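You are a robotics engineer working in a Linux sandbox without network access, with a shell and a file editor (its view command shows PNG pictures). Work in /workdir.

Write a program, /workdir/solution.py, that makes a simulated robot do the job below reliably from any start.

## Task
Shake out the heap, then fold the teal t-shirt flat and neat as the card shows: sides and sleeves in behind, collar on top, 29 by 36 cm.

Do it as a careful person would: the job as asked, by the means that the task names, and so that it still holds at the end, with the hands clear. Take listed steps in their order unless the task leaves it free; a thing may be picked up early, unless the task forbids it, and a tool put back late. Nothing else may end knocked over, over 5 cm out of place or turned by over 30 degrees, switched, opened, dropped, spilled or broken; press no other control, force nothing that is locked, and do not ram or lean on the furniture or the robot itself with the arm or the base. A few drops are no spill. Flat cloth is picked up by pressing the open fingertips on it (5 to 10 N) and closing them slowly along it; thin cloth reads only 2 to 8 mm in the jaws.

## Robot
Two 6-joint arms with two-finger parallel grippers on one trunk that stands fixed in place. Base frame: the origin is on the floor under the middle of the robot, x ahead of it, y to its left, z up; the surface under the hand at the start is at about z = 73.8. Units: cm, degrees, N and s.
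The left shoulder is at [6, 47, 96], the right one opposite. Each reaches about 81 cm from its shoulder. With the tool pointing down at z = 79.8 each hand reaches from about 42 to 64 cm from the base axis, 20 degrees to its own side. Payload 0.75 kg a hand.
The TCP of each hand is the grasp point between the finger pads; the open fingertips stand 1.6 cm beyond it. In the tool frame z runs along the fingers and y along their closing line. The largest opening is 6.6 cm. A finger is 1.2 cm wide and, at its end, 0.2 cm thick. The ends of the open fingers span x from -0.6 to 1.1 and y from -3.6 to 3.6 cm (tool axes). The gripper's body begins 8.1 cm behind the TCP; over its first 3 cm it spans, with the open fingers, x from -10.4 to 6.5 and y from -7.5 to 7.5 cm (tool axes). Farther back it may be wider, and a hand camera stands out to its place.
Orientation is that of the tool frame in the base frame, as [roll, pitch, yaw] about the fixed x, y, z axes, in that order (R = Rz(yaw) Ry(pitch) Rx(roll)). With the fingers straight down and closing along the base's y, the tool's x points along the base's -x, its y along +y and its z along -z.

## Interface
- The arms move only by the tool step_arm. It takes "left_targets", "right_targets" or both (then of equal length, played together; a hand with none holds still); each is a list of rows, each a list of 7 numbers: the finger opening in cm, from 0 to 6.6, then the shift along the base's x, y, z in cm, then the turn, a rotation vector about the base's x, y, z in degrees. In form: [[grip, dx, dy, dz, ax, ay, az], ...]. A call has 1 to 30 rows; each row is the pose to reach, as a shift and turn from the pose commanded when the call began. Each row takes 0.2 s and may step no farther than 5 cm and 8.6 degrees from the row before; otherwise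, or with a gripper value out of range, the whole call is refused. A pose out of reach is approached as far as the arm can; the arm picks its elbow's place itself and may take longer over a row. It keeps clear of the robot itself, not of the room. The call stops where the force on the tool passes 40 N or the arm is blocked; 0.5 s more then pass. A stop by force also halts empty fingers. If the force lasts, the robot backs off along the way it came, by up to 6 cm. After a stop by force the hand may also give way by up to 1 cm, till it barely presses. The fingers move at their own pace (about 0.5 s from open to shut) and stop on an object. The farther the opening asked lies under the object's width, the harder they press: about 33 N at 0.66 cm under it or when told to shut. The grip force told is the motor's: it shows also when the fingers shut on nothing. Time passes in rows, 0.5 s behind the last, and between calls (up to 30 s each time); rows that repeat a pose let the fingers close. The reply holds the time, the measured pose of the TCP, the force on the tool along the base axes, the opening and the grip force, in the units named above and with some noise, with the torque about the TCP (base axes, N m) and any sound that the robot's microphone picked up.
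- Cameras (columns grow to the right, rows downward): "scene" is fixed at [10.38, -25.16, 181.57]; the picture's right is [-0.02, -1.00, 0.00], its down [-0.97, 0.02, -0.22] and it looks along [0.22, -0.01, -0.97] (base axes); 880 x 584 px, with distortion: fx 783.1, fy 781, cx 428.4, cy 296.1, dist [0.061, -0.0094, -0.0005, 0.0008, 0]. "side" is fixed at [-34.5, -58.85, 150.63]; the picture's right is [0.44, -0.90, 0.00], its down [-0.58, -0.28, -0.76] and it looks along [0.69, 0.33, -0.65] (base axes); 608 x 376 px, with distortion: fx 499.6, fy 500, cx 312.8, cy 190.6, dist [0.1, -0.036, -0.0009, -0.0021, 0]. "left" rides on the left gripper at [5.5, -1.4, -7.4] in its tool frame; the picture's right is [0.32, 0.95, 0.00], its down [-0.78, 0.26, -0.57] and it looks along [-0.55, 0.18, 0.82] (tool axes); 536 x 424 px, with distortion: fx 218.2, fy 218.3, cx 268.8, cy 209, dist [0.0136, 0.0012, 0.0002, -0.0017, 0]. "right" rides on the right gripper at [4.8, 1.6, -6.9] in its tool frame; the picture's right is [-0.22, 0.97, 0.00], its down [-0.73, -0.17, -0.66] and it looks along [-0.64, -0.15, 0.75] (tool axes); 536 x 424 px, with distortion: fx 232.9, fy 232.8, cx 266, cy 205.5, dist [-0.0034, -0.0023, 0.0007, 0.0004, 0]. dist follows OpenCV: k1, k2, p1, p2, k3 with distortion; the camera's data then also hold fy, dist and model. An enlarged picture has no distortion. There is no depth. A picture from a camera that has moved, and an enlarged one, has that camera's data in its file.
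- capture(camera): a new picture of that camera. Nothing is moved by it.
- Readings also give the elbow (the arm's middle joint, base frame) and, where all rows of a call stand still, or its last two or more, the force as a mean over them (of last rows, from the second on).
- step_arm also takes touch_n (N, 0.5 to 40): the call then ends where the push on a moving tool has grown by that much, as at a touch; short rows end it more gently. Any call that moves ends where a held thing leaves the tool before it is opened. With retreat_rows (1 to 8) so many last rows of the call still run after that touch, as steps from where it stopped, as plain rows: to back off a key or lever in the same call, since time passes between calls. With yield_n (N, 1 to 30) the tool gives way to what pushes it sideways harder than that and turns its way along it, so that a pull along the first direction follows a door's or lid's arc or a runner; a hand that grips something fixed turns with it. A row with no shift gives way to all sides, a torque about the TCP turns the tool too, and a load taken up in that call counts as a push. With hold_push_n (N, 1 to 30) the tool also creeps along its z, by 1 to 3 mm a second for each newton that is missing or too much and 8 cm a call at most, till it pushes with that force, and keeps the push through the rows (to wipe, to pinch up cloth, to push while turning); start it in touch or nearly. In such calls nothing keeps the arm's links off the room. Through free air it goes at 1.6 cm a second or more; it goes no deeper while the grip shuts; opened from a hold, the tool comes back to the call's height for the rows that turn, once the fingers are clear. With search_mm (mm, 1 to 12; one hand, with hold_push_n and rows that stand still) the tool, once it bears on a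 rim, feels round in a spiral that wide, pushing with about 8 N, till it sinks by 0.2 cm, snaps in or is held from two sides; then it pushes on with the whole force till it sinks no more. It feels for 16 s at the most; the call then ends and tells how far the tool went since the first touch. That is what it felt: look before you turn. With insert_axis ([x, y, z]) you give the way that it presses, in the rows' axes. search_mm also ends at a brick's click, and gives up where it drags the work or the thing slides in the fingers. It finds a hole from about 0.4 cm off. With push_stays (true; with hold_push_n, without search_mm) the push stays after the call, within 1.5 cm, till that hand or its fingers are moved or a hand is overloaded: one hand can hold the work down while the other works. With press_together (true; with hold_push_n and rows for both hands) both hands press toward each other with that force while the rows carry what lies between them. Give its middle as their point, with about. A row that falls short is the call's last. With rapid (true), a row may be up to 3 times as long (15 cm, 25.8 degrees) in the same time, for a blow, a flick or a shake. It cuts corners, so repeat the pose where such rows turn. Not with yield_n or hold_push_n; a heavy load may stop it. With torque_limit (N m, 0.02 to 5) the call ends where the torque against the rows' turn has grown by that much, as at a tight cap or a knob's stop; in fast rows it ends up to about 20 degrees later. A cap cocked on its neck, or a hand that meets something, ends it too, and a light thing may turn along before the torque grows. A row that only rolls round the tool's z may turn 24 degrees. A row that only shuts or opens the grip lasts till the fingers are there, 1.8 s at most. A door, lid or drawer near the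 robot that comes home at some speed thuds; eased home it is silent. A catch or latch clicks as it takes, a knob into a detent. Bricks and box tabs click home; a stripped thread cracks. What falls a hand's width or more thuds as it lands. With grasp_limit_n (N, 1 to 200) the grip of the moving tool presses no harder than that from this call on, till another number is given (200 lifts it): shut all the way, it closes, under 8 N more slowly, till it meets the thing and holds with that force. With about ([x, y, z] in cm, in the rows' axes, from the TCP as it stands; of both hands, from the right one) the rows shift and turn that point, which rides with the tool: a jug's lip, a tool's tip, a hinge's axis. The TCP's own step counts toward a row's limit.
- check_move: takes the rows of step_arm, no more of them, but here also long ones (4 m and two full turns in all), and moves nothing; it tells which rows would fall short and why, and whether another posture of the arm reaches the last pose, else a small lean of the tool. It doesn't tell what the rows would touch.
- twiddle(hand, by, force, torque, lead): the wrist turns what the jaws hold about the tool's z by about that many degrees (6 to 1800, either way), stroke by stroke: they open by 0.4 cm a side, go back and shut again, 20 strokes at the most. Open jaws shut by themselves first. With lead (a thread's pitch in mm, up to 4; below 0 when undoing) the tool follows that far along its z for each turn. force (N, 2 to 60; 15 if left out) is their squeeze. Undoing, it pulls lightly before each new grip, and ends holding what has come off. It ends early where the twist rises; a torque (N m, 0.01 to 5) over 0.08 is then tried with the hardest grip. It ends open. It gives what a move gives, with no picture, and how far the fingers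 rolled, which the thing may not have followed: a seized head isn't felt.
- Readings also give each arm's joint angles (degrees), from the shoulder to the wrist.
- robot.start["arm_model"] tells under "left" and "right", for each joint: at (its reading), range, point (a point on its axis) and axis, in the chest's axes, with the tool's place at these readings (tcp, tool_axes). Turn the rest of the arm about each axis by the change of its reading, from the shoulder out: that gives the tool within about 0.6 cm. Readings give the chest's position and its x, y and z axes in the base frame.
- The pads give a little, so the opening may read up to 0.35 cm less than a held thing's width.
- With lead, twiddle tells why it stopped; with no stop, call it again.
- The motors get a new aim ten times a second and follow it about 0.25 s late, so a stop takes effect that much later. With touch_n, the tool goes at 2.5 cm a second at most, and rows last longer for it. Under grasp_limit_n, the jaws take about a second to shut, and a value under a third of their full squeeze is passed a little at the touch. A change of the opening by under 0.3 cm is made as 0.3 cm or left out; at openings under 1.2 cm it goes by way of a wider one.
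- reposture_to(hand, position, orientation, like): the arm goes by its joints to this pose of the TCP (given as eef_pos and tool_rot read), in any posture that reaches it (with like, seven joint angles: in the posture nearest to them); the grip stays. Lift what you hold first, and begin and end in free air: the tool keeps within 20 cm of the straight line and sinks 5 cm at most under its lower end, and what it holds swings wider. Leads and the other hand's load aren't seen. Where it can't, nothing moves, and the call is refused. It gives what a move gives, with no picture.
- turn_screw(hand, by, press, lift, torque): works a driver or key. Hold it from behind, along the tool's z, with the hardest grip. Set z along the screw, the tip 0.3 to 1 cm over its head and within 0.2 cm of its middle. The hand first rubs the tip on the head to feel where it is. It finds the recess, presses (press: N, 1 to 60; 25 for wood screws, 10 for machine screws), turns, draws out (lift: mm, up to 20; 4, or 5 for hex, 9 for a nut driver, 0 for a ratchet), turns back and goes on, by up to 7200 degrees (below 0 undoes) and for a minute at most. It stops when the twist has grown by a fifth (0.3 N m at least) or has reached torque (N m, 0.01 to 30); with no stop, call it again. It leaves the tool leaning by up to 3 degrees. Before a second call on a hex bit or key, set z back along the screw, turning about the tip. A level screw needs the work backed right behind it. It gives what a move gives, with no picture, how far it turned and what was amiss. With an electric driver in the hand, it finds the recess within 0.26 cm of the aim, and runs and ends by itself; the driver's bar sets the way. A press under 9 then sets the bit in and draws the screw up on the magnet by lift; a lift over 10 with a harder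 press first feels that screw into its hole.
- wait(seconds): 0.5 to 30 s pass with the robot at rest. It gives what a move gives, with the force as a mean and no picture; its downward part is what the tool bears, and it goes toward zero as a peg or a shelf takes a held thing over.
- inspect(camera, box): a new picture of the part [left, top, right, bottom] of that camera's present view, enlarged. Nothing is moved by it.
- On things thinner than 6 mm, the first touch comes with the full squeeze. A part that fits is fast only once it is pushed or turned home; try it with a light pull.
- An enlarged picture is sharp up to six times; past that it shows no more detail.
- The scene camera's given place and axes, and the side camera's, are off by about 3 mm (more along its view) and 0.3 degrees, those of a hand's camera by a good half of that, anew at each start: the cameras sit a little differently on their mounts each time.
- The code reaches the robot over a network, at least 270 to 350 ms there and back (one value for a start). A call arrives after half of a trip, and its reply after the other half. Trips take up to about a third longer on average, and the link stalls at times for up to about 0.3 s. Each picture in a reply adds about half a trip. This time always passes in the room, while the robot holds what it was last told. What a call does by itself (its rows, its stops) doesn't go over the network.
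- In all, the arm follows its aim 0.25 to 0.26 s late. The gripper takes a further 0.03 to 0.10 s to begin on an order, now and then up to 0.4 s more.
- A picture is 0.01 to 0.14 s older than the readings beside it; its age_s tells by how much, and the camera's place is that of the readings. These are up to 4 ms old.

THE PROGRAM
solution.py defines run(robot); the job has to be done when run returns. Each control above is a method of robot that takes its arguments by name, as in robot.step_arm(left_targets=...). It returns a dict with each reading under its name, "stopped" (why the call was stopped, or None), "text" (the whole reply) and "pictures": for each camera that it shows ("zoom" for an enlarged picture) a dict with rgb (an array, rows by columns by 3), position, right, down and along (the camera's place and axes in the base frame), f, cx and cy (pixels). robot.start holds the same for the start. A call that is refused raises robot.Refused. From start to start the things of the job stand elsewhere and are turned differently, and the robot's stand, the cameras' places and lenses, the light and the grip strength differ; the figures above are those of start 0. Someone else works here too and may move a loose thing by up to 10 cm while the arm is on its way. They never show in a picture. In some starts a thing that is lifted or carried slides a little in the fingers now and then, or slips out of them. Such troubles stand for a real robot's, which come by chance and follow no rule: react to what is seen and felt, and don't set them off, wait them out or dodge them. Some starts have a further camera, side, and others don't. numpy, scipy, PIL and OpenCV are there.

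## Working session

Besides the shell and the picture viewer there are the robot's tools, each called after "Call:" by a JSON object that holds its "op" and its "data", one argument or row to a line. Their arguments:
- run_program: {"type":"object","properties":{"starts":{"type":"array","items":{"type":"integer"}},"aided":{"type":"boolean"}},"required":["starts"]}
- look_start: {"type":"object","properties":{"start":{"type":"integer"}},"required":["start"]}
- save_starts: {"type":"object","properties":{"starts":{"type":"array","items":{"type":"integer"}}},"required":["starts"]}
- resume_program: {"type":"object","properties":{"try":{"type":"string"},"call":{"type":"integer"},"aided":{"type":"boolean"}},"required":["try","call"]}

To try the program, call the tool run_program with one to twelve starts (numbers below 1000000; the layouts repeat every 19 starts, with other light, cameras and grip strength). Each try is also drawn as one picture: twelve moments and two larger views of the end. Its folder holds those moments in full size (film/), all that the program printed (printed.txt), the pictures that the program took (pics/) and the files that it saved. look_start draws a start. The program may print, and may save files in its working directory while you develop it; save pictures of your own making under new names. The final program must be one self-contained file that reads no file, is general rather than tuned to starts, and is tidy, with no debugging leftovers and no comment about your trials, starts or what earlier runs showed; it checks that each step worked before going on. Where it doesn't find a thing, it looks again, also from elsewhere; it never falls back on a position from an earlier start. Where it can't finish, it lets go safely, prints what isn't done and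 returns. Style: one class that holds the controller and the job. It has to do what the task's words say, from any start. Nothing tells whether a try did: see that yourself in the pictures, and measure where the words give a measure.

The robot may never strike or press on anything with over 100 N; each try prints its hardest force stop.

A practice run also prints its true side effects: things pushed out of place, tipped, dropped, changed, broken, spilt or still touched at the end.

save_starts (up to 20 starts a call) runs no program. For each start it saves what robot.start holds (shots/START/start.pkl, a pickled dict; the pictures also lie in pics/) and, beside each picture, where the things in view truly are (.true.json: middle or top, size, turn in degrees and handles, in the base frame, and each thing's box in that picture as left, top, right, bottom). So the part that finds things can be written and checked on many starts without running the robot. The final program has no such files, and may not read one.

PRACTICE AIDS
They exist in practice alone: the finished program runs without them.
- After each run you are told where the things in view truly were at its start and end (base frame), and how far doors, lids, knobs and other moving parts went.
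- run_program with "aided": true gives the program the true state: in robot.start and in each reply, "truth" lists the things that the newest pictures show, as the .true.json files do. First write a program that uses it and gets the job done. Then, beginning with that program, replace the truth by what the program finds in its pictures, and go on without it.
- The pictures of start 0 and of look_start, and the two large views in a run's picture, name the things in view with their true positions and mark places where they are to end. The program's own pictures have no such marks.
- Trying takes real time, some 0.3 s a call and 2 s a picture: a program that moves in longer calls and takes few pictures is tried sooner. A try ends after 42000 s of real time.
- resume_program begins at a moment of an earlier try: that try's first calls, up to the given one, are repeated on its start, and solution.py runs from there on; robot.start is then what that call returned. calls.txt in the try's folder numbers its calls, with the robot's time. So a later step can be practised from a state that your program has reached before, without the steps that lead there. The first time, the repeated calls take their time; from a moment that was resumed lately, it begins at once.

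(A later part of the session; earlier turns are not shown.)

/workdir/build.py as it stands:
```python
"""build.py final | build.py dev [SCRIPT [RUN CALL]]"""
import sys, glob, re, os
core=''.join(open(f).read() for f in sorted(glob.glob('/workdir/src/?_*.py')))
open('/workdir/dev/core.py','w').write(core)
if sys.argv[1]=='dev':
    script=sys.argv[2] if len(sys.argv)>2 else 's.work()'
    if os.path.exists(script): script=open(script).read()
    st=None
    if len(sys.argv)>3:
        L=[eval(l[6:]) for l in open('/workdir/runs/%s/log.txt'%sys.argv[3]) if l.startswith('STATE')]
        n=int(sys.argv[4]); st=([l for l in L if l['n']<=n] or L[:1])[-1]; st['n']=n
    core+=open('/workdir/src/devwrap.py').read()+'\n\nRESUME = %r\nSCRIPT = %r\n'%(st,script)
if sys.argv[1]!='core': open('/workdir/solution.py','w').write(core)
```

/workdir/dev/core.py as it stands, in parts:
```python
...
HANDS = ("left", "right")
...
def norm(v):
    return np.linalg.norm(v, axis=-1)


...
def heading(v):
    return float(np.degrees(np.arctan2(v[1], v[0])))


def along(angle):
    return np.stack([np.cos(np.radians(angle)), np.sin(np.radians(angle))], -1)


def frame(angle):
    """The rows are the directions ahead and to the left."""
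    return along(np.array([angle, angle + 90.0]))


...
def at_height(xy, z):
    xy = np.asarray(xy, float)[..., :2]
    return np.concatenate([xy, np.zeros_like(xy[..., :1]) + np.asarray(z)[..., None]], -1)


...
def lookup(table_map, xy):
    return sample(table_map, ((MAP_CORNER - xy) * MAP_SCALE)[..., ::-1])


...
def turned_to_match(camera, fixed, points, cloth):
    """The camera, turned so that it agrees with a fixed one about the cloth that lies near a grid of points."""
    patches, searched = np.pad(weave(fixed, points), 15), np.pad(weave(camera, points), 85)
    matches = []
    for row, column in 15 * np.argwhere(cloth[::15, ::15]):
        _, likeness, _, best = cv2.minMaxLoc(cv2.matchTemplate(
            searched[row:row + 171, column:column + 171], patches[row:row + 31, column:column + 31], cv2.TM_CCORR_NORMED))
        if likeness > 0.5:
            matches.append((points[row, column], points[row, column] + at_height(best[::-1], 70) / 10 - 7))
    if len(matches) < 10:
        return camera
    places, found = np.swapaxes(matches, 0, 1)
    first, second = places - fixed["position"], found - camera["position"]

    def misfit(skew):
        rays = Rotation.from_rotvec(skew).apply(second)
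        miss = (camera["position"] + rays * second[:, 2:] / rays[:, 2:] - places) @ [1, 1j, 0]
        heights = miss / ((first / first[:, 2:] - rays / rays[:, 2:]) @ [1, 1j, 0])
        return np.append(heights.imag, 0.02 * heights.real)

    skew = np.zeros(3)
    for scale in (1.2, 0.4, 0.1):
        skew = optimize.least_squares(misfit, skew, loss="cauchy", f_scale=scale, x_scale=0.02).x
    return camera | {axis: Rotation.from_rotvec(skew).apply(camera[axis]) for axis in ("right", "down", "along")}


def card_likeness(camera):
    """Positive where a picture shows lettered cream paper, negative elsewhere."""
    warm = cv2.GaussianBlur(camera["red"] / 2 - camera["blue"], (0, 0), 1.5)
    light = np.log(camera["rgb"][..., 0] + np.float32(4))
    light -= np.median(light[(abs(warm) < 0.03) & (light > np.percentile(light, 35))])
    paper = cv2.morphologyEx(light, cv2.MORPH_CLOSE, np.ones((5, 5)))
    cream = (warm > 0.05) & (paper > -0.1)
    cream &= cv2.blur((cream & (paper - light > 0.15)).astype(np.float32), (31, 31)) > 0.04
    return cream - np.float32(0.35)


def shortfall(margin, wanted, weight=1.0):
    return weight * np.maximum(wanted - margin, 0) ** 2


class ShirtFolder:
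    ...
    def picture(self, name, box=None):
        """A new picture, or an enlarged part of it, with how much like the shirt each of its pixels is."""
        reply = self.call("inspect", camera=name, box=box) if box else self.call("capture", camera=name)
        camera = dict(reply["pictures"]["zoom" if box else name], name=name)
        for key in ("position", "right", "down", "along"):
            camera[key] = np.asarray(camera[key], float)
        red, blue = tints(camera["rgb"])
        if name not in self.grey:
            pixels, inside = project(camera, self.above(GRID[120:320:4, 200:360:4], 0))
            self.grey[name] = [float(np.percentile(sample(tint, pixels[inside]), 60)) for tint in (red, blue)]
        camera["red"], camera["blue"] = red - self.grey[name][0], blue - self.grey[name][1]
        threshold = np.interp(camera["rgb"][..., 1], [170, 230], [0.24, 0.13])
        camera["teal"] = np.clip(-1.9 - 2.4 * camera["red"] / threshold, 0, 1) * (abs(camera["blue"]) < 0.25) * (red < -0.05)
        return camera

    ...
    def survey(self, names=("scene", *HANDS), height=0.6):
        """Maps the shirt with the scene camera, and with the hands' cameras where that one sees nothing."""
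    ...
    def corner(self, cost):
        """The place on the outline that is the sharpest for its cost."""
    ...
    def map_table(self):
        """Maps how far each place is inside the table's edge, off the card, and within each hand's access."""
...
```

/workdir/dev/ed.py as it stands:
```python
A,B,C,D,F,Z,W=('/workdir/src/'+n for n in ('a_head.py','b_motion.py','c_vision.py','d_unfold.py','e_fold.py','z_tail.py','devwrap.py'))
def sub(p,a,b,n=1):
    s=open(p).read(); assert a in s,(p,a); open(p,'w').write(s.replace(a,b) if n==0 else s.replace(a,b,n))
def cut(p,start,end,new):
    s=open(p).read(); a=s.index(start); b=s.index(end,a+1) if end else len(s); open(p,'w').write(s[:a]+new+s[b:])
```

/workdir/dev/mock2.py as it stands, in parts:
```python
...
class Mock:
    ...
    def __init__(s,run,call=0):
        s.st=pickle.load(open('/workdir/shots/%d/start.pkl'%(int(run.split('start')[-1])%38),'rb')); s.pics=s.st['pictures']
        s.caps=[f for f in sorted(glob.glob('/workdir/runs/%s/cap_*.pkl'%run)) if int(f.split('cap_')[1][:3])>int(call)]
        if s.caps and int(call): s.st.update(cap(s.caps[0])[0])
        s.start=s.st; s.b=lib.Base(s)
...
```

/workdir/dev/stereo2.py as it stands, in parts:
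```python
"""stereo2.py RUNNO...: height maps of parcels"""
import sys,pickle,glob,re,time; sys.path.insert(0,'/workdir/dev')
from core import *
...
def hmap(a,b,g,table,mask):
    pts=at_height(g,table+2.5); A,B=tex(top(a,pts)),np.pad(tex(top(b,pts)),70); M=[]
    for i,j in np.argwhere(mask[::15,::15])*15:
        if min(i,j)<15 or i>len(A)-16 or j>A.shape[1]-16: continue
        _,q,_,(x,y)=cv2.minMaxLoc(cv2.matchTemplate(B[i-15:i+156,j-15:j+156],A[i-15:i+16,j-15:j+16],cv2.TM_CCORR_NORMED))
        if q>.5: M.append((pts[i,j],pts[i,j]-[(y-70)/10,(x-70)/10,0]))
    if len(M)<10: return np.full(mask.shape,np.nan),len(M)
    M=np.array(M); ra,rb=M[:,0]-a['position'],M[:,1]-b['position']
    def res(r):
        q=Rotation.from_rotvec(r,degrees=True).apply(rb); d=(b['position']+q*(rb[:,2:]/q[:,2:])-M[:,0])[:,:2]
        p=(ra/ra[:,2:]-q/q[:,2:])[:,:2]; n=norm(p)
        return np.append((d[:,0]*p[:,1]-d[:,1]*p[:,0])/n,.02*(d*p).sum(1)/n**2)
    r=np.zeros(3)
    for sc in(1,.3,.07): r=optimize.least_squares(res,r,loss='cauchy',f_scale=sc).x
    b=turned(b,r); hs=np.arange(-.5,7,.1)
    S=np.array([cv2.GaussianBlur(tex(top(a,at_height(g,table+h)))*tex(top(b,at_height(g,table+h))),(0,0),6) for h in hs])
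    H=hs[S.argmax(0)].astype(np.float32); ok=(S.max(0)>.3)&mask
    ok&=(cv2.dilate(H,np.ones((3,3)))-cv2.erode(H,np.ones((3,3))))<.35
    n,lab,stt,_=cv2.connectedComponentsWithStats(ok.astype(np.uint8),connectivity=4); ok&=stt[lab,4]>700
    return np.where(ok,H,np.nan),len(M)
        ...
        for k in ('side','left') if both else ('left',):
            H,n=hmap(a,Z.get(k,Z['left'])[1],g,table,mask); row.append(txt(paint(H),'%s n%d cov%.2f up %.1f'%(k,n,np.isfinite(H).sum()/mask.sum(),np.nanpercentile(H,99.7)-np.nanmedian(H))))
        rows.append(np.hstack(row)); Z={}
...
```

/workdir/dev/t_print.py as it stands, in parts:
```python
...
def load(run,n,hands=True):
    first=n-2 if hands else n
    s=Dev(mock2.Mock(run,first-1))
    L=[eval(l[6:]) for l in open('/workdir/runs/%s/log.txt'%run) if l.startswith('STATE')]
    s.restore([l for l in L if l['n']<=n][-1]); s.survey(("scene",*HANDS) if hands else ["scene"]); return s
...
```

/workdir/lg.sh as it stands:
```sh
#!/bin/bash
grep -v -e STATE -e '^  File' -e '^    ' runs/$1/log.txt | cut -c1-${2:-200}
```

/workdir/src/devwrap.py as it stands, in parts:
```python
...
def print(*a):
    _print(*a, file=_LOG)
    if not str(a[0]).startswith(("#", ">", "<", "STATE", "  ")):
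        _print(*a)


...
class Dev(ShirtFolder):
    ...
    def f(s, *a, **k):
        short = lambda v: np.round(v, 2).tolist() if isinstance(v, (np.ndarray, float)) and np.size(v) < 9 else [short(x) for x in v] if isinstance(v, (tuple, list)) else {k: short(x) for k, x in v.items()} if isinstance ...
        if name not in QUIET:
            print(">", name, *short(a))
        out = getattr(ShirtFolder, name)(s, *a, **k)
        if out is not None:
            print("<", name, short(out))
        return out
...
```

View /workdir/view/b.png

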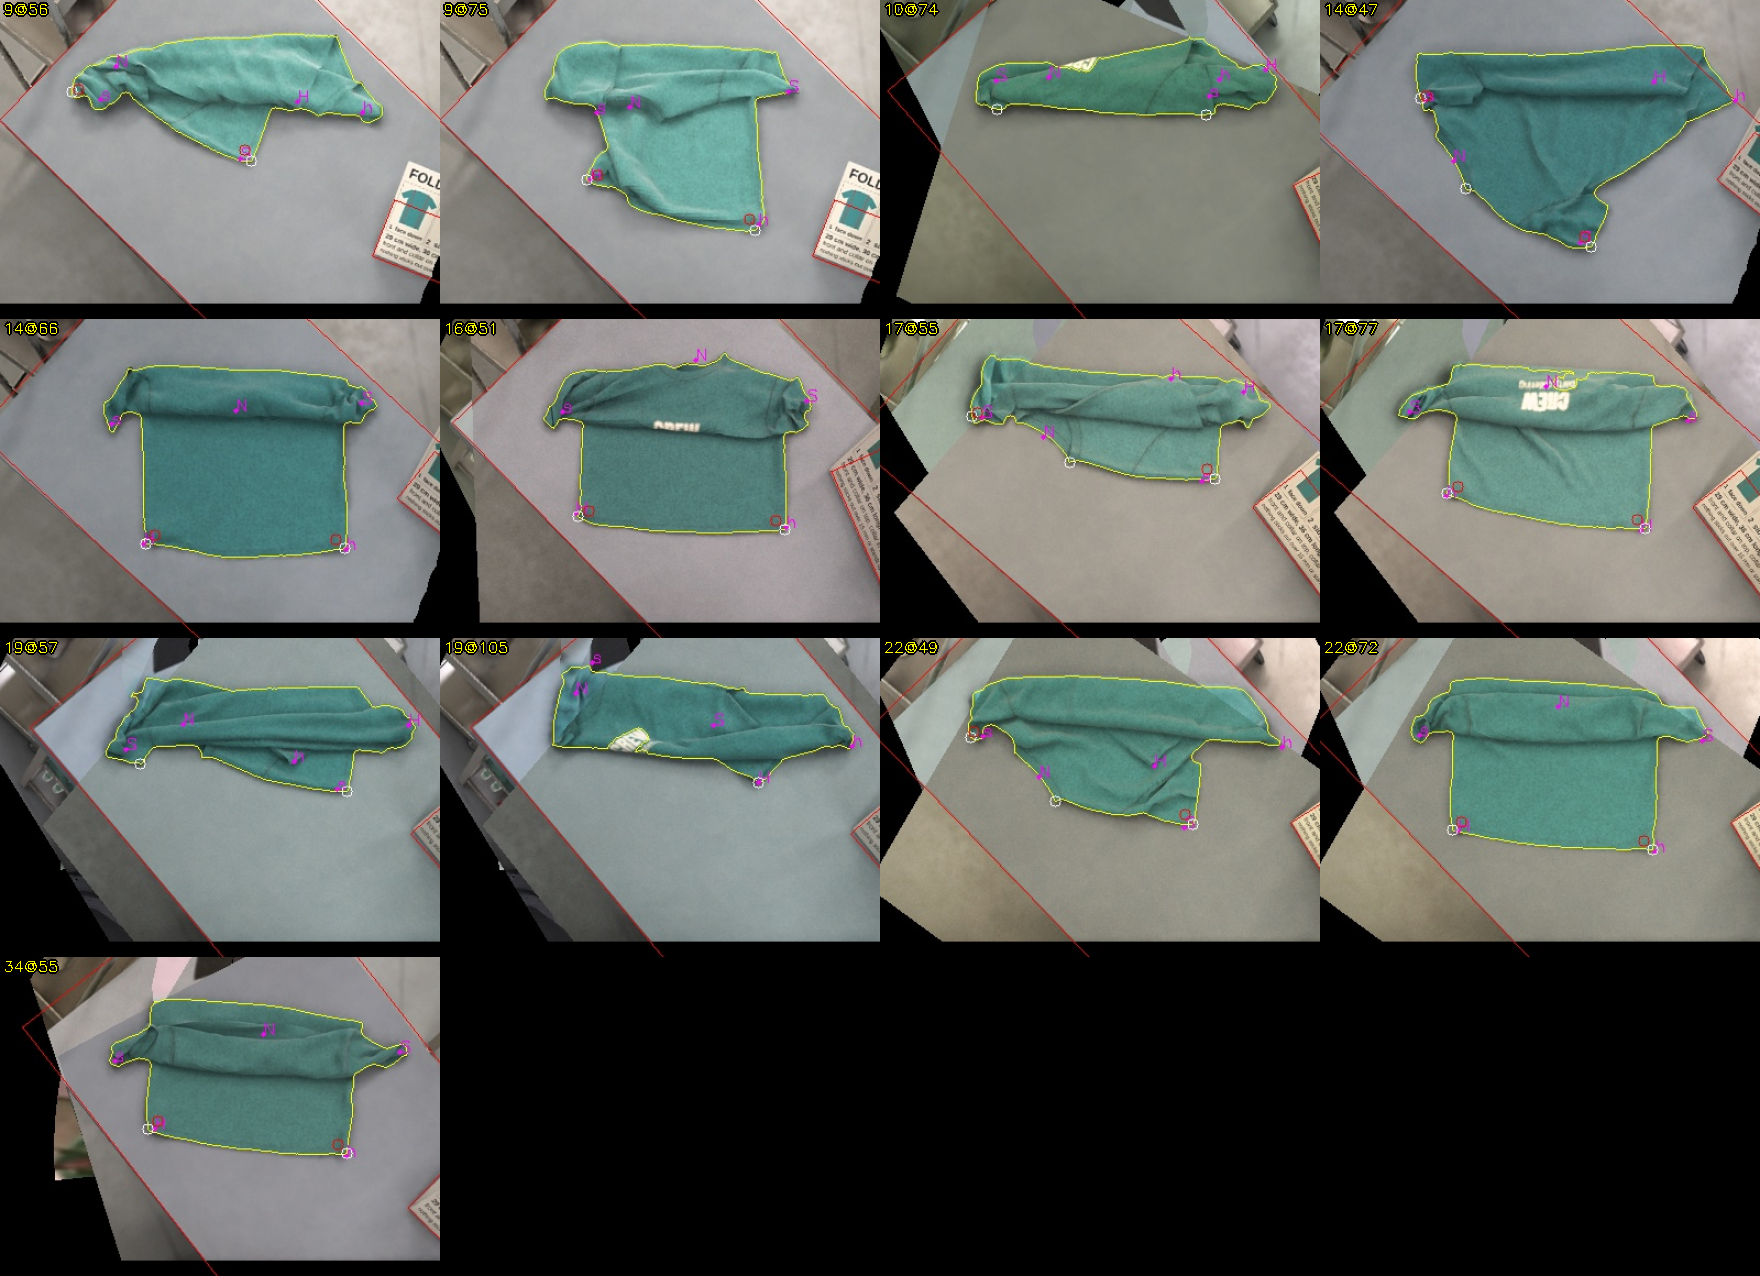

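View /workdir/view/a.png

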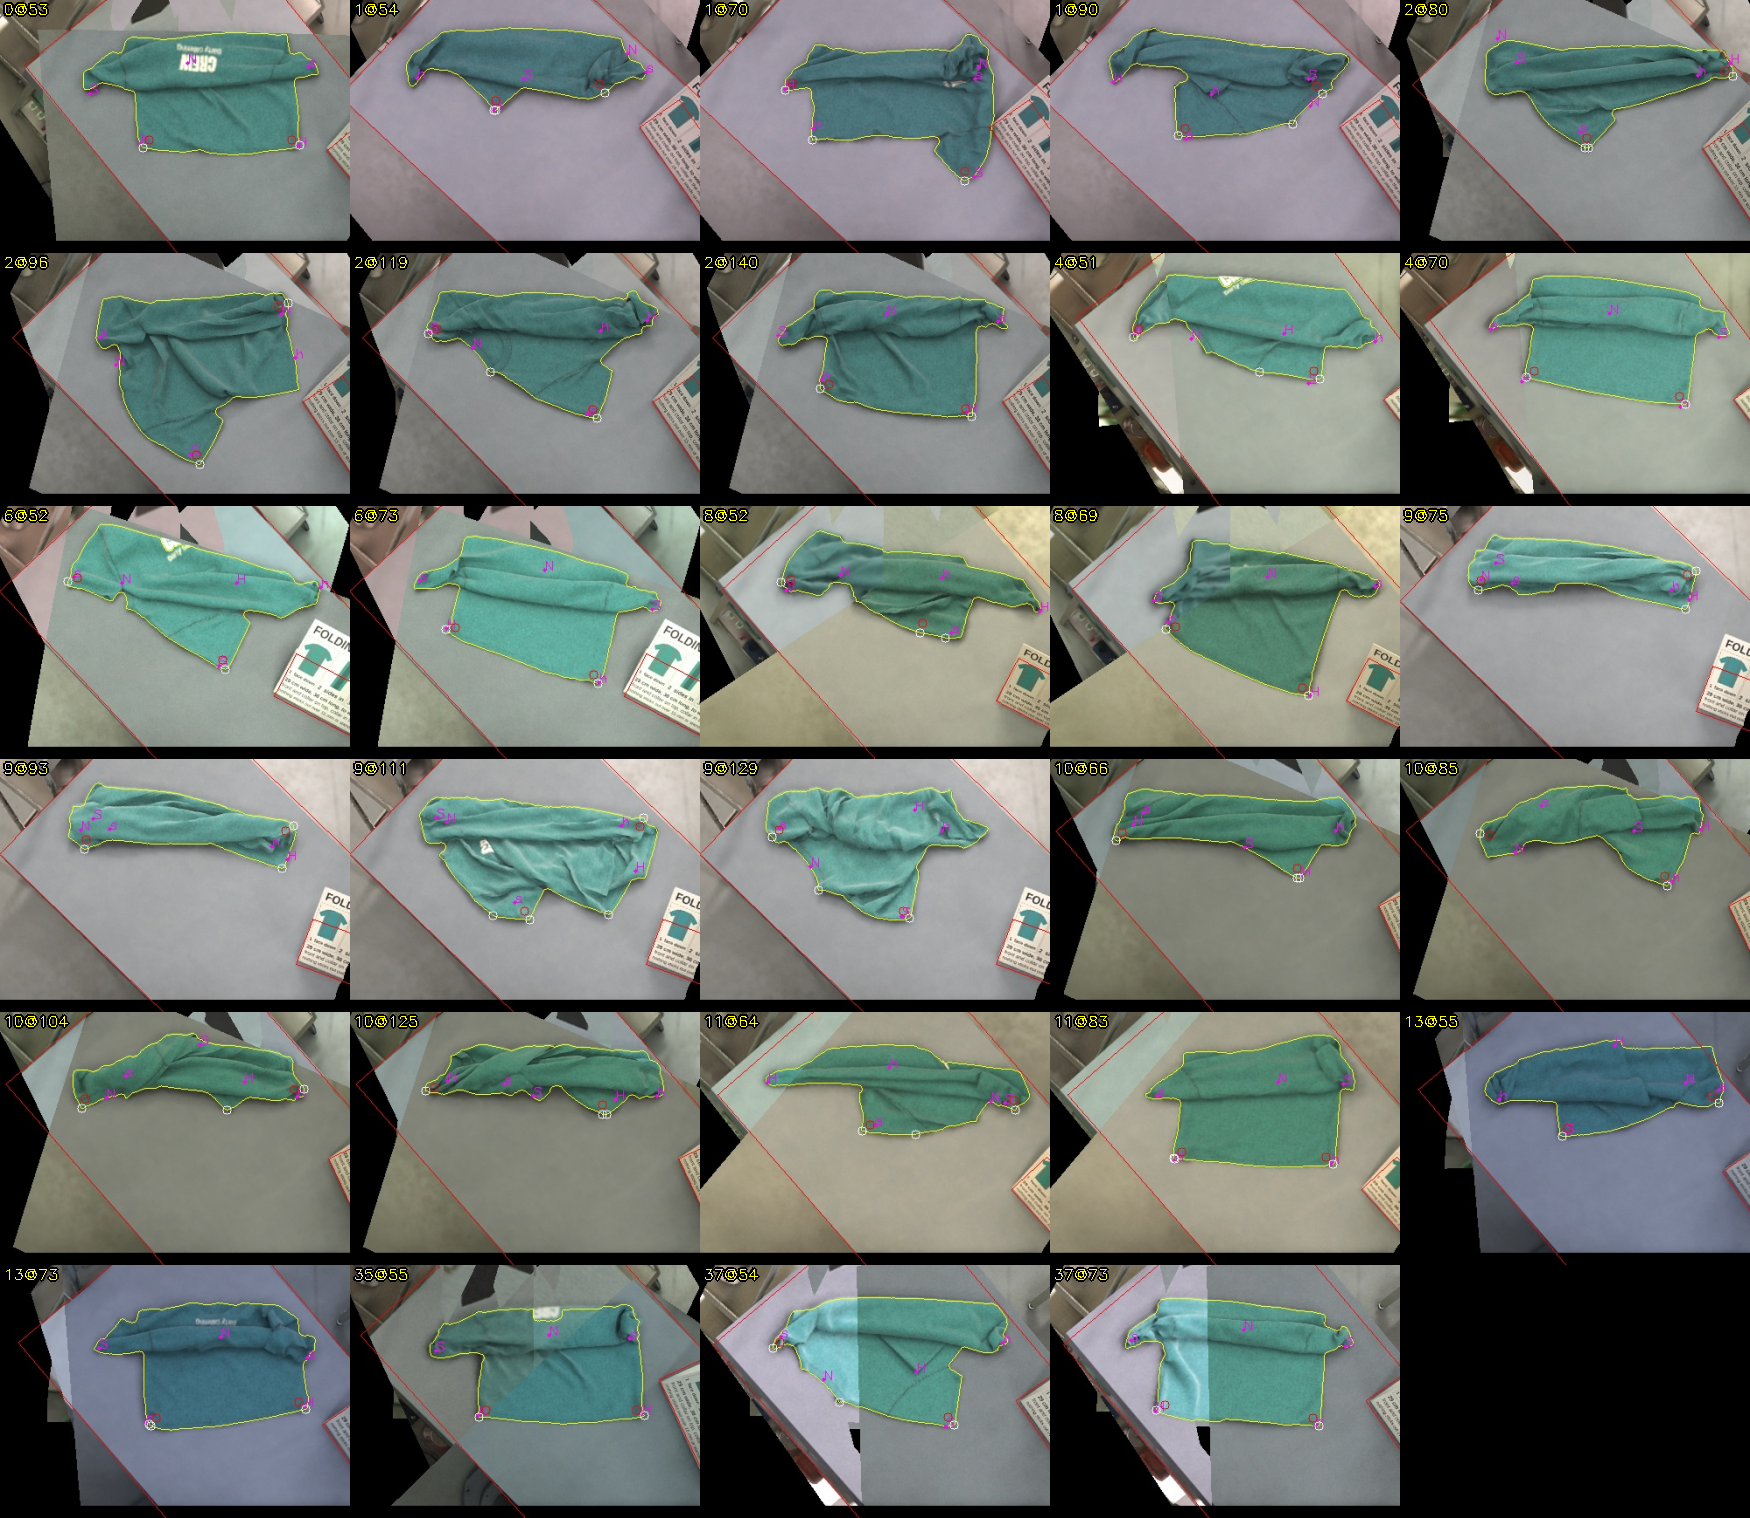

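```bash
cd /workdir; python3 - <<'EOF'
import glob,re
for P in [p for r in ('035','044') for p in sorted(glob.glob('/workdir/runs/%s*/'%r),key=lambda p:int(p.split('start')[-1][:-1]))]:
    w={}; out=[]; t=0
    for l in open(P+'log.txt'):
        for h,x in re.findall(r'\| ([lr]) .*? w([\d.]+)',l): w[h]=x
        m=re.search(r' t=(\d+)',l); t=m[1] if m else t
        if l.startswith('> dangle'): hand=l.split()[2][0]
        if l.startswith('< dangle'): out.append('%s>%s'%(w[hand],l.split()[2]))
        if l.startswith('< hang_out'): out.append('[%s|%s %s t%s]'%(w['l'],w['r'],l.split()[2][:2],t))
        if l.startswith('> lay_open'): break
    print(P.split('/')[-2],*out)
EOF
./lg.sh 044_start19 170 | sed -n 5,75p | grep -v TRUTH
```

```text
035_start0 0.65>41.5 0.45>71.5 [0.42|0.28 69 t92]
035_start1 0.49>52.5 0.38>77.0 [0.38|0.34 81 t92] [0.34|0.46 57 t129] [0.39|0.36 74 t171] [0.36|0.26 57 t214]
035_start2 0.80>38.5 0.65>67.0 0.23>64.5 0.38>73.0 [0.38|0.61 71 t147] [0.38|0.30 57 t186] [0.27|0.34 74 t237] [0.49|0.30 74 t285]
035_start4 0.41>40.5 0.31>76.0 [0.31|0.22 79 t89] [0.36|0.31 74 t130]
035_start6 0.40>37.5 0.31>75.5 [0.34|0.49 79 t91] [0.45|0.34 74 t139]
035_start8 0.55>39.5 0.20>80.5 [0.17|0.30 82 t94] [0.40|0.30 63 t141]
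035_start9 0.75>44.5 0.47>64.5 0.60>70.0 [0.42|0.50 68 t134] [0.75|0.35 69 t174] [0.35|0.17 69 t212] [0.28|0.25 69 t253]
035_start10 0.56>40.5 0.40>63.5 0.24>74.5 [0.36|0.24 78 t125] [0.28|0.32 69 t173] [0.32|0.24 74 t231] [0.32|0.48 74 t286]
035_start11 0.38>65.0 0.53>66.0 0.42>81.0 [0.32|0.42 82 t114] [0.32|0.56 63 t154]
035_start13 0.34>53.0 0.50>72.5 [0.48|0.28 70 t99] [0.31|0.42 69 t148]
035_start35 0.41>37.0 0.34>72.0 [0.34|0.31 75 t100]
035_start37 0.51>39.5 0.40>72.0 [0.39|0.34 75 t97] [0.45|0.30 74 t137]
044_start1 0.49>56.5 0.58>77.5 [0.51|0.29 74 t92] [0.34|0.32 57 t130] [0.38|0.40 80 t175] [0.26|0.20 57 t222]
044_start9 0.75>44.5 0.42>71.0 [0.40|0.20 80 t105] [0.40|0.33 62 t151]
044_start10 0.60>40.5 0.40>66.5 0.36>68.0 0.32>69.0 [0.32|0.64 71 t149]
044_start14 0.51>36.5 0.33>75.5 [0.33|0.40 66 t88] [0.44|0.29 62 t143]
044_start16 0.42>34.0 0.23>75.5 [0.21|0.27 72 t90]
044_start17 0.62>39.5 0.33>71.5 [0.33|0.72 74 t92] [0.47|0.33 74 t136]
044_start19 0.61>39.5 0.36>73.5 [0.36|0.49 70 t105] 0.30>46.5 0.32>71.5 [0.32|0.38 74 t207]
044_start22 0.46>28.5 0.20>75.0 [0.18|0.13 78 t89] [0.30|0.30 74 t153]
044_start24 0.48>63.5 0.31>65.0 0.31>76.0 [0.34|0.31 79 t120] [0.31|0.31 74 t187] [0.37|0.24 57 t226] [0.31|0.37 74 t268]
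044_start26 0.51>59.5 0.30>75.0 [0.30|0.36 78 t96] [0.36|0.33 68 t138] [0.39|0.21 62 t179]
044_start31 0.32>37.5 0.32>77.5 [0.36|0.24 74 t83] 0.68>59.5 0.36>75.0 [0.36|0.32 72 t193] [0.42|0.38 57 t230]
044_start34 0.36>40.0 0.32>72.0 [0.32|0.29 75 t94]
#4 step_arm 1/5 t=5.2 | l [48.1 44.2 118.6] e[0.1 0.2 0.8] F[-3.6 -1.4 -3.1] w6.60 g0 | r [47.8 -51.6 118.2] e[-0.2 0.4 0.4] F[-3.0 1.2 -2.2] w6.60 g0
#5 scene 1/6
> put_down
> hold_far_ends
> take_heap
#6 scene 1/8
#7 left 1/9
#8 right 1/10
#9 step_arm 16/26 t=10.7 | r [36.2 -13.0 83.8] e[-0.1 -0.0 0.4] F[1.0 0.8 1.5] w5.01 g0
#10 right 10/36
< offset_seen [0.2, 0.2]
#11 step_arm 36/72 t=12.9 | r [36.5 -12.7 80.8] e[0.0 0.1 0.4] F[0.2 -0.1 2.5] w5.01 g0
#12 step_arm 62/134 t=15.4 | r [36.4 -12.8 79.9] e[-0.1 -0.0 -0.9] F[0.1 0.8 3.4] w5.01 g0
#13 step_arm 83/217 t=18.7 | r [36.4 -12.8 79.4] e[-0.0 -0.0 -0.5] F[-0.8 0.3 1.4] w0.75 g10
#14 step_arm 32/249 t=20.1 | r [36.1 -13.2 83.1] e[-0.3 -0.4 -1.3] F[-0.2 0.7 -2.2] w0.75 g10
#15 step_arm 18/267 t=21.2 | r [36.1 -13.2 83.1] e[-0.3 -0.4 -1.3] F[-0.1 0.6 -1.0] w0.75 g11
#16 step_arm 19/286 t=22.3 | r [36.1 -13.2 83.1] e[-0.3 -0.4 -1.3] F[0.7 0.4 -2.0] w0.75 g10
#17 step_arm 28/314 t=23.8 | r [36.2 -13.3 83.2] e[-0.2 -0.5 -1.2] F[0.2 1.1 -1.6] w0.69 g17
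#18 step_arm 22/336 t=25.0 | r [36.2 -13.3 83.2] e[-0.2 -0.5 -1.2] F[0.3 1.8 -1.2] w0.63 g33
< take_heap right
> dangle right
#19 step_arm 19/355 t=26.0 | r [36.2 -13.4 86.5] e[-0.2 -0.5 -1.3] F[-0.4 -0.1 -1.4] w0.63 g32
#20 step_arm 123/479 t=32.9 | l [18.2 23.0 112.3] e[-0.0 0.1 0.5] F[1.8 -0.4 1.1] w6.60 g0 | r [34.5 -8.3 155.5] e[0.2 0.4 -0.3] F[-1.3 -2.5 -5.9] w0.61 g33
#21 left 7/486
< dangle 39.5
> take_lowest right 39.5
#22 step_arm 60/545 t=37.0 | l [48.0 44.0 118.4] e[-0.0 0.0 0.6] F[-2.8 -0.2 -2.0] w6.60 g0 | r [63.0 -9.3 84.7] e[-0.2 -0.5 -0.6] F[-2.9 -3.3 0.5] w0.61 g33
#23 scene 9/554
< find_tip [26.25, -2.5]
< find_tip [26.25, -2.5]
> pinch {'left': [[28.19, -4.52], 0.0]}
#24 step_arm 67/621 t=40.6 | l [28.0 -4.7 81.3] e[-0.2 -0.2 0.9] F[0.4 -0.4 2.0] w4.00 g0
#25 left 11/632
< offset_seen [0.4, -0.8]
#26 step_arm 47/679 t=42.7 | l [28.3 -5.3 78.2] e[-0.2 0.1 0.8] F[-0.7 -0.9 0.6] w4.00 g0
#27 step_arm 56/735 t=45.2 | l [28.6 -5.0 75.5] e[-0.0 0.4 -2.7] F[-0.8 2.4 1.8] w4.00 g0
#28 step_arm 48/783 t=47.6 | l [28.8 -5.6 75.1] e[0.2 -0.2 -0.4] F[-1.3 2.9 6.1] w3.99 g0
#29 step_arm 291/1074 t=61.1 | l [28.9 -5.7 75.1] e[0.0 -0.2 -0.0] F[-0.7 1.8 7.6] w0.38 g33
#30 step_arm 30/1104 t=62.5 | l [28.5 -5.0 77.7] e[-0.4 0.8 -2.3] F[0.5 -1.4 -2.0] w0.38 g33
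> dangle left
#31 step_arm 25/1129 t=63.8 | l [28.6 -5.0 84.4] e[-0.3 0.8 -2.8] F[0.4 -0.4 -1.7] w0.38 g33
#32 step_arm 124/1254 t=70.9 | l [38.2 4.0 151.2] e[0.7 -1.2 -1.1] F[-3.0 2.2 -5.7] w0.36 g33 | r [19.9 -23.8 111.4] e[-0.1 0.1 0.1] F[0.7 0.8 0.8] w6.55 g0
#33 step_arm 35/1289 t=73.2 | l [38.4 4.0 150.9] e[0.9 -1.2 -1.3] F[-1.9 2.1 -5.6] w0.36 g34 | r [19.9 -23.8 111.4] e[-0.1 0.1 0.1] F[1.1 0.7 0.6] w6.55 g0
#34 right 5/1294
< dangle 73.5
> take_lowest left 73.5
#35 step_arm 52/1346 t=76.6 | l [66.6 5.1 117.3] e[0.5 -0.4 -1.2] F[-5.1 4.4 -2.7] w0.36 g34 | r [48.5 -51.9 117.2] e[0.5 0.1 -0.0] F[-2.1 0.7 -3.2] w6.55 g0
#36 scene 9/1355
< find_tip [43.25, 4.0]
< find_tip [43.25, 4.0]
> pinch {'right': [[45.92, 4.85], 0.0]}
#37 step_arm 68/1423 t=80.9 | r [45.1 4.3 78.6] e[0.0 -0.2 -0.1] F[0.2 0.9 0.9] w3.96 g0
#38 right 7/1430
< offset_seen [0.8, 0.4]
#39 step_arm 32/1462 t=83.0 | r [45.7 4.7 75.6] e[-0.2 -0.3 -0.1] F[-1.8 -3.0 2.5] w3.96 g0
#40 step_arm 49/1511 t=85.4 | r [46.2 5.2 75.5] e[0.3 0.3 -0.1] F[-2.6 -3.5 6.1] w3.96 g0
#41 step_arm 111/1621 t=89.7 | r [46.4 5.5 75.4] e[0.2 0.2 -0.1] F[1.1 1.7 8.0] w0.82 g13
#42 step_arm 41/1662 t=91.2 | r [46.0 4.9 77.9] e[-0.4 -0.5 -2.5] F[0.8 2.8 -1.2] w0.78 g11
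#43 step_arm 25/1688 t=92.2 | r [46.0 4.9 77.9] e[-0.4 -0.6 -2.6] F[1.2 2.0 -1.8] w0.78 g11
#44 step_arm 20/1707 t=93.2 | r [46.0 4.9 77.9] e[-0.4 -0.6 -2.6] F[1.9 2.0 -2.1] w0.78 g11
#45 step_arm 30/1738 t=94.7 | r [46.0 4.8 77.8] e[-0.4 -0.6 -2.6] F[0.0 0.5 -2.6] w0.69 g24
#46 step_arm 21/1759 t=95.8 | r [46.0 4.8 77.8] e[-0.4 -0.6 -2.6] F[1.0 1.4 -2.6] w0.69 g24
< hold_far_ends 60.06
> hold_hem 60.06
> spread 60.06 55.0
< best_place [[39.0, -12.0], -6.0]
> hang_out 60.06 61.0
< note_hold [[56.24, 5.5], -89.88, 19.74]
```

```bash
cd /workdir; python3 - <<'EOF'
import sys; sys.path.insert(0,'/workdir/dev')
from ed import *
cut(A,'    places, found = np.swapaxes','def card_likeness','''    places, found = np.swapaxes(matches, 0, 1)
    first, second = places - fixed["position"], found - camera["position"]

    def misfit(change):
        rays, eye = Rotation.from_rotvec(change[:3]).apply(second), camera["position"] + change[3] * second.mean(0)
        miss = (eye + rays * (places - eye)[:, 2:] / rays[:, 2:] - places) @ [1, 1j, 0]
        heights = miss / ((first / first[:, 2:] - rays / rays[:, 2:]) @ [1, 1j, 0])
        return np.append(heights.imag, 0.1 * heights.real)

    change = np.zeros(4)
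    for scale in (1.2, 0.4, 0.1):
        change = optimize.least_squares(misfit, change, loss="cauchy", f_scale=scale, x_scale=0.02).x
    axes = {axis: Rotation.from_rotvec(change[:3]).apply(camera[axis]) for axis in ("right", "down", "along")}
    return camera | axes | {"position": camera["position"] + change[3] * second.mean(0)}


''')
S='dev/stereo2.py'
cut(S,'    pts=at_height(g,table+2.5); A,B','    S=np.array','    b=turned_to_match(b,a,at_height(g,table+2.5)[::-1,::-1],mask[::-1,::-1]); hs=np.arange(-.5,7,.1); M=[]\n')
sub(S,"'%s n%d cov%.2f up %.1f'%(k,n,","'%s med%.1f cov%.2f up %.1f'%(k if k in Z else '-',np.nanmedian(H),")
EOF
python3 build.py core; python3 dev/stereo2.py 044 -s
```

```text
(no output)
```

View /workdir/view/a.png

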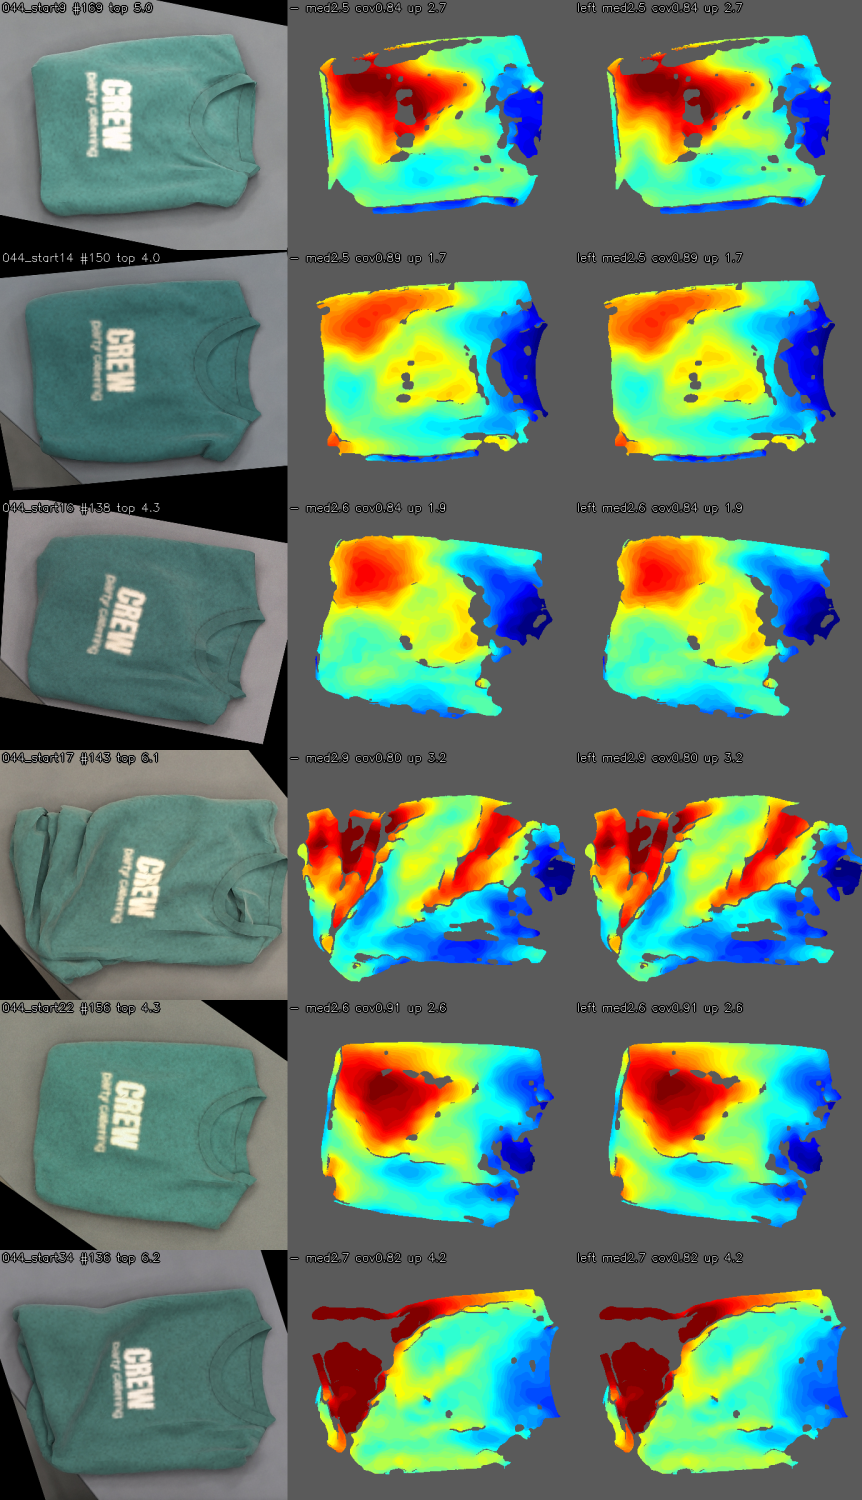

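```bash
cd /workdir; cat > dev/replay.py <<'EOF'
import sys,pickle,glob,re,os; sys.path.insert(0,'/workdir/dev')
from core import *
def cap(f):
    rd,truth,st,cam=pickle.load(open(f,'rb')); cam['rgb']=cv2.imdecode(cam['rgb'],1)[...,::-1].copy(); return rd,truth,st,cam
class Replay(ShirtFolder):
    """the folder as it was at the capture with number n of run folder P; captures are replayed, moves ignored"""
    def __init__(s,P,n):
        s.caps=[f for f in sorted(glob.glob(P+'cap_*.pkl')) if int(f.split('cap_')[1].split('_')[0])>=n]
        rd,s.truth,st,_=cap(s.caps[0]); super().__init__(type('R',(),{'start':rd})); s.__dict__.update(st); s.map_table()
    def move(s,*a,**k): pass
    def call(s,control,camera,box=None):
        key='zoom' if box else camera
        i=[f.endswith(key+'.pkl') for f in s.caps].index(True); s.reading,s.truth,_,cam=cap(s.caps[i]); s.caps=s.caps[i+1:]
        return {'pictures':{key:cam}}
def runs(args): return [p for r in args for p in sorted(glob.glob('/workdir/runs/%s*/'%r if '_' not in r else '/workdir/runs/%s/'%r),key=lambda p:int(p.split('start')[-1][:-1]))]
EOF
cat > dev/spreads.py <<'EOF'
from replay import *
out=[]
for P in runs(sys.argv[1:]):
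    for l in open(P+'log.txt'):
        m=re.match(r'#(\d+) scene',l)
        if m: n=int(m[1])
        if l.startswith('< spread'): way,ends=eval(l[9:])[:2]
        if l.startswith('< hang_out'): span=float(l.split()[2])
        if l.startswith('< is_hem'):
            s=Replay(P,n); s.survey(); out.append(dict(name=P.split('/')[-2][:4]+P.split('start')[-1][:-1]+'@%d'%(n+2),way=way,ends=ends,span=span,shirt=s.shirt,known=s.known,access={h:a.astype(np.float32) for h,a in s.access.items()},truth=s.truth))
pickle.dump(out,open('/workdir/dev/spreads.pkl','wb')); print(len(out))
EOF
cd dev; time python3 spreads.py 035 044; cd ..
python3 - <<'EOF'
import sys; sys.path.insert(0,'/workdir/dev')
from replay import *
for d in pickle.load(open('/workdir/dev/spreads.pkl','rb')):
    s=ShirtFolder.__new__(ShirtFolder); s.__dict__.update(d); way=d['way']; ends={h:np.array(e) for h,e in d['ends'].items()}
    low = min(end @ along(way) for end in ends.values()) - 9
    left, right, tip = (s.corner(lambda places: pull * places @ along(way + aside) + shortfall(-places @ along(way), -low, 0.02)) for pull, aside in ((0.025, -40), (0.025, 40), (0.01, 0)))
    width = norm(left - right)
    local = np.mgrid[-6:16, -30:31].reshape(2, -1).T
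    margin = np.minimum(local[:, 0], width / 2 - abs(local[:, 1]))
    v = lookup(s.shirt, (left + right) / 2 + local @ frame(heading(left - right) - 90))
    T=np.array(d['truth']['own_corners'])[:,:2]
    hand=min(HANDS,key=lambda h:norm(ends[h]-tip))
    e=max(norm(T[:2]-p).min() for p in(left,right))
    print('%-11s span %.0f w %.1f miss %.3f extra %.3f err %4.1f %s | tip %s%.0f depth %.0f %s acc %.0f'%(d['name'],d['span'],width,1-v[margin>2.5].mean(),v[(margin<-2.5)&(local[:,0]<10)].mean(),e,'HEM' if e<4 and width>30 else '   ','HhSs'[norm(T-tip).argmin()],norm(T-tip).min(),low+9-tip@along(way),hand[0],lookup(s.access[hand],tip)))
EOF
```

```text
62
035_0@53    span 70 w 44.8 miss 0.000 extra 0.000 err  1.3 HEM | tip h1 depth 17 l acc 9
035_1@54    span 81 w 0.5 miss nan extra 0.184 err  0.7     | tip H0 depth 10 l acc 5
035_1@70    span 58 w 45.1 miss 0.209 extra 0.012 err 45.8     | tip S3 depth 25 r acc 9
035_1@90    span 75 w 32.9 miss 0.000 extra 0.064 err 24.7     | tip s3 depth 17 l acc 13
035_2@80    span 71 w 1.0 miss nan extra 0.072 err 38.3     | tip s5 depth 16 l acc 3
035_2@96    span 58 w 0.0 miss nan extra 0.416 err 40.9     | tip S4 depth 33 l acc 3
035_2@119   span 75 w 33.3 miss 0.008 extra 0.119 err 33.6     | tip s3 depth 20 r acc 11
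035_2@140   span 75 w 43.7 miss 0.000 extra 0.002 err  2.7 HEM | tip H2 depth 19 r acc 5
035_4@51    span 80 w 19.4 miss 0.000 extra 0.141 err 16.5     | tip S3 depth 8 r acc 13
035_4@70    span 75 w 46.7 miss 0.000 extra 0.000 err  1.8 HEM | tip h2 depth 14 r acc 8
035_6@52    span 79 w 21.4 miss 0.000 extra 0.200 err 25.8     | tip S2 depth 14 r acc 7
035_6@73    span 75 w 46.2 miss 0.000 extra 0.000 err  0.4 HEM | tip h0 depth 17 r acc 1
035_8@52    span 82 w 46.4 miss 0.054 extra 0.068 err 43.3     | tip s9 depth 4 r acc 14
035_8@69    span 63 w 45.3 miss 0.005 extra 0.037 err  1.8 HEM | tip H0 depth 18 r acc 4
035_9@75    span 68 w 59.5 miss 0.066 extra 0.000 err 55.4     | tip S9 depth 2 l acc 7
035_9@93    span 69 w 56.8 miss 0.095 extra 0.000 err 53.6     | tip S9 depth 4 l acc 8
035_9@111   span 69 w 33.5 miss 0.088 extra 0.071 err 42.8     | tip s6 depth 21 l acc 8
035_9@129   span 69 w 27.4 miss 0.000 extra 0.031 err 36.0     | tip S3 depth 20 r acc 18
035_10@66   span 78 w 0.0 miss nan extra 0.310 err  0.9     | tip H1 depth 11 r acc 16
035_10@85   span 69 w 51.9 miss 0.274 extra 0.025 err 53.1     | tip h2 depth 12 r acc 13
035_10@104  span 75 w 41.8 miss 0.231 extra 0.109 err 47.0     | tip s16 depth 5 l acc 10
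035_10@125  span 75 w 1.2 miss nan extra 0.198 err  5.6     | tip H5 depth 5 r acc 12
035_11@64   span 82 w 32.8 miss 0.000 extra 0.130 err 29.2     | tip s4 depth 11 l acc 3
035_11@83   span 63 w 45.5 miss 0.000 extra 0.000 err  0.8 HEM | tip H0 depth 18 l acc 9
035_13@55   span 70 w 0.6 miss nan extra 0.199 err 20.8     | tip S2 depth 10 l acc 4
035_13@73   span 69 w 45.5 miss 0.000 extra 0.000 err  1.2 HEM | tip h2 depth 21 l acc 12
035_35@55   span 76 w 47.0 miss 0.000 extra 0.000 err  0.8 HEM | tip h1 depth 20 l acc 8
035_37@54   span 76 w 33.7 miss 0.000 extra 0.084 err 23.8     | tip S3 depth 22 r acc 13
035_37@73   span 75 w 46.7 miss 0.000 extra 0.000 err  1.0 HEM | tip h1 depth 22 r acc 10
044_1@53    span 75 w 1.0 miss nan extra 0.092 err  1.2     | tip H1 depth 12 l acc 7
044_1@71    span 58 w 43.3 miss 0.101 extra 0.008 err 43.1     | tip S4 depth 18 r acc 5
044_1@94    span 80 w 33.0 miss 0.000 extra 0.045 err 22.3     | tip s4 depth 11 l acc 9
044_1@112   span 58 w 15.6 miss 0.000 extra 0.067 err 12.9     | tip H13 depth 37 l acc 1
044_9@56    span 80 w 0.0 miss nan extra 0.396 err 17.1     | tip S3 depth 12 r acc 10
044_9@75    span 63 w 39.9 miss 0.004 extra 0.016 err  1.5 HEM | tip H1 depth 17 l acc 12
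044_10@74   span 72 w 47.3 miss 0.232 extra 0.124 err 50.9     | tip S7 depth 2 l acc 6
044_14@47   span 67 w 31.8 miss 0.021 extra 0.074 err 49.2     | tip S3 depth 32 r acc 8
044_14@66   span 63 w 45.3 miss 0.000 extra 0.000 err  0.6 HEM | tip H0 depth 28 l acc 5
044_16@51   span 73 w 47.1 miss 0.000 extra 0.000 err  0.9 HEM | tip h1 depth 22 r acc 10
044_17@55   span 75 w 33.2 miss 0.000 extra 0.070 err 29.8     | tip s3 depth 15 r acc 4
044_17@77   span 74 w 45.7 miss 0.000 extra 0.000 err  1.0 HEM | tip H1 depth 26 r acc 7
044_19@57   span 71 w 54.8 miss 0.056 extra 0.000 err 42.2     | tip s2 depth 6 r acc 10
044_19@105  span 75 w 0.5 miss nan extra 0.179 err  0.5     | tip H0 depth 5 r acc 15
044_22@49   span 78 w 31.7 miss 0.000 extra 0.047 err 23.9     | tip S2 depth 19 r acc 16
044_22@72   span 74 w 45.7 miss 0.000 extra 0.000 err  1.3 HEM | tip h1 depth 24 r acc 13
044_24@65   span 79 w 33.5 miss 0.000 extra 0.034 err 33.2     | tip s4 depth 18 l acc 13
044_24@96   span 74 w 42.3 miss 0.000 extra 0.000 err  0.9 HEM | tip H0 depth 15 l acc 10
044_24@114  span 58 w 0.6 miss nan extra 0.052 err 23.9     | tip s2 depth 15 l acc 9
044_24@135  span 74 w 0.0 miss nan extra 0.332 err  0.7     | tip H1 depth 3 r acc 8
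044_26@56   span 78 w 0.0 miss nan extra 0.437 err  1.3     | tip H1 depth 18 l acc 12
044_26@74   span 68 w 43.6 miss 0.080 extra 0.036 err 42.1     | tip h2 depth 15 l acc 12
044_26@93   span 63 w 51.7 miss 0.000 extra 0.067 err 51.3     | tip s9 depth 29 r acc 12
044_26@138  span 68 w 25.3 miss 0.000 extra 0.224 err 26.0     | tip H14 depth 15 l acc 14
044_26@160  span 80 w 1.0 miss nan extra 0.133 err 14.7     | tip h15 depth 10 l acc 1
044_31@48   span 75 w 41.3 miss 0.127 extra 0.095 err 44.5     | tip H4 depth 6 r acc 4
044_31@99   span 72 w 0.5 miss nan extra 0.100 err  0.9     | tip H1 depth 13 r acc 8
044_31@115  span 58 w 51.3 miss 0.000 extra 0.139 err 51.6     | tip S4 depth 42 l acc -0
044_31@157  span 72 w 45.8 miss 0.069 extra 0.077 err 45.2     | tip h8 depth 16 r acc 3
044_31@177  span 80 w 0.8 miss nan extra 0.069 err 12.0     | tip H12 depth 14 r acc 12
044_31@197  span 68 w 48.3 miss 0.013 extra 0.071 err 50.3     | tip h15 depth 23 r acc 7
044_31@218  span 74 w 0.8 miss nan extra 0.174 err 15.2     | tip H15 depth 10 r acc 7
044_34@55   span 75 w 45.6 miss 0.000 extra 0.000 err  1.4 HEM | tip h1 depth 16 r acc 11
real	0m23.072s
user	0m22.622s
sys	0m0.641s
<stdin>:14: RuntimeWarning: Mean of empty slice.
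numpy/_core/_methods.py:144: RuntimeWarning: invalid value encountered in scalar divide
  ret = ret.dtype.type(ret / rcount)
```

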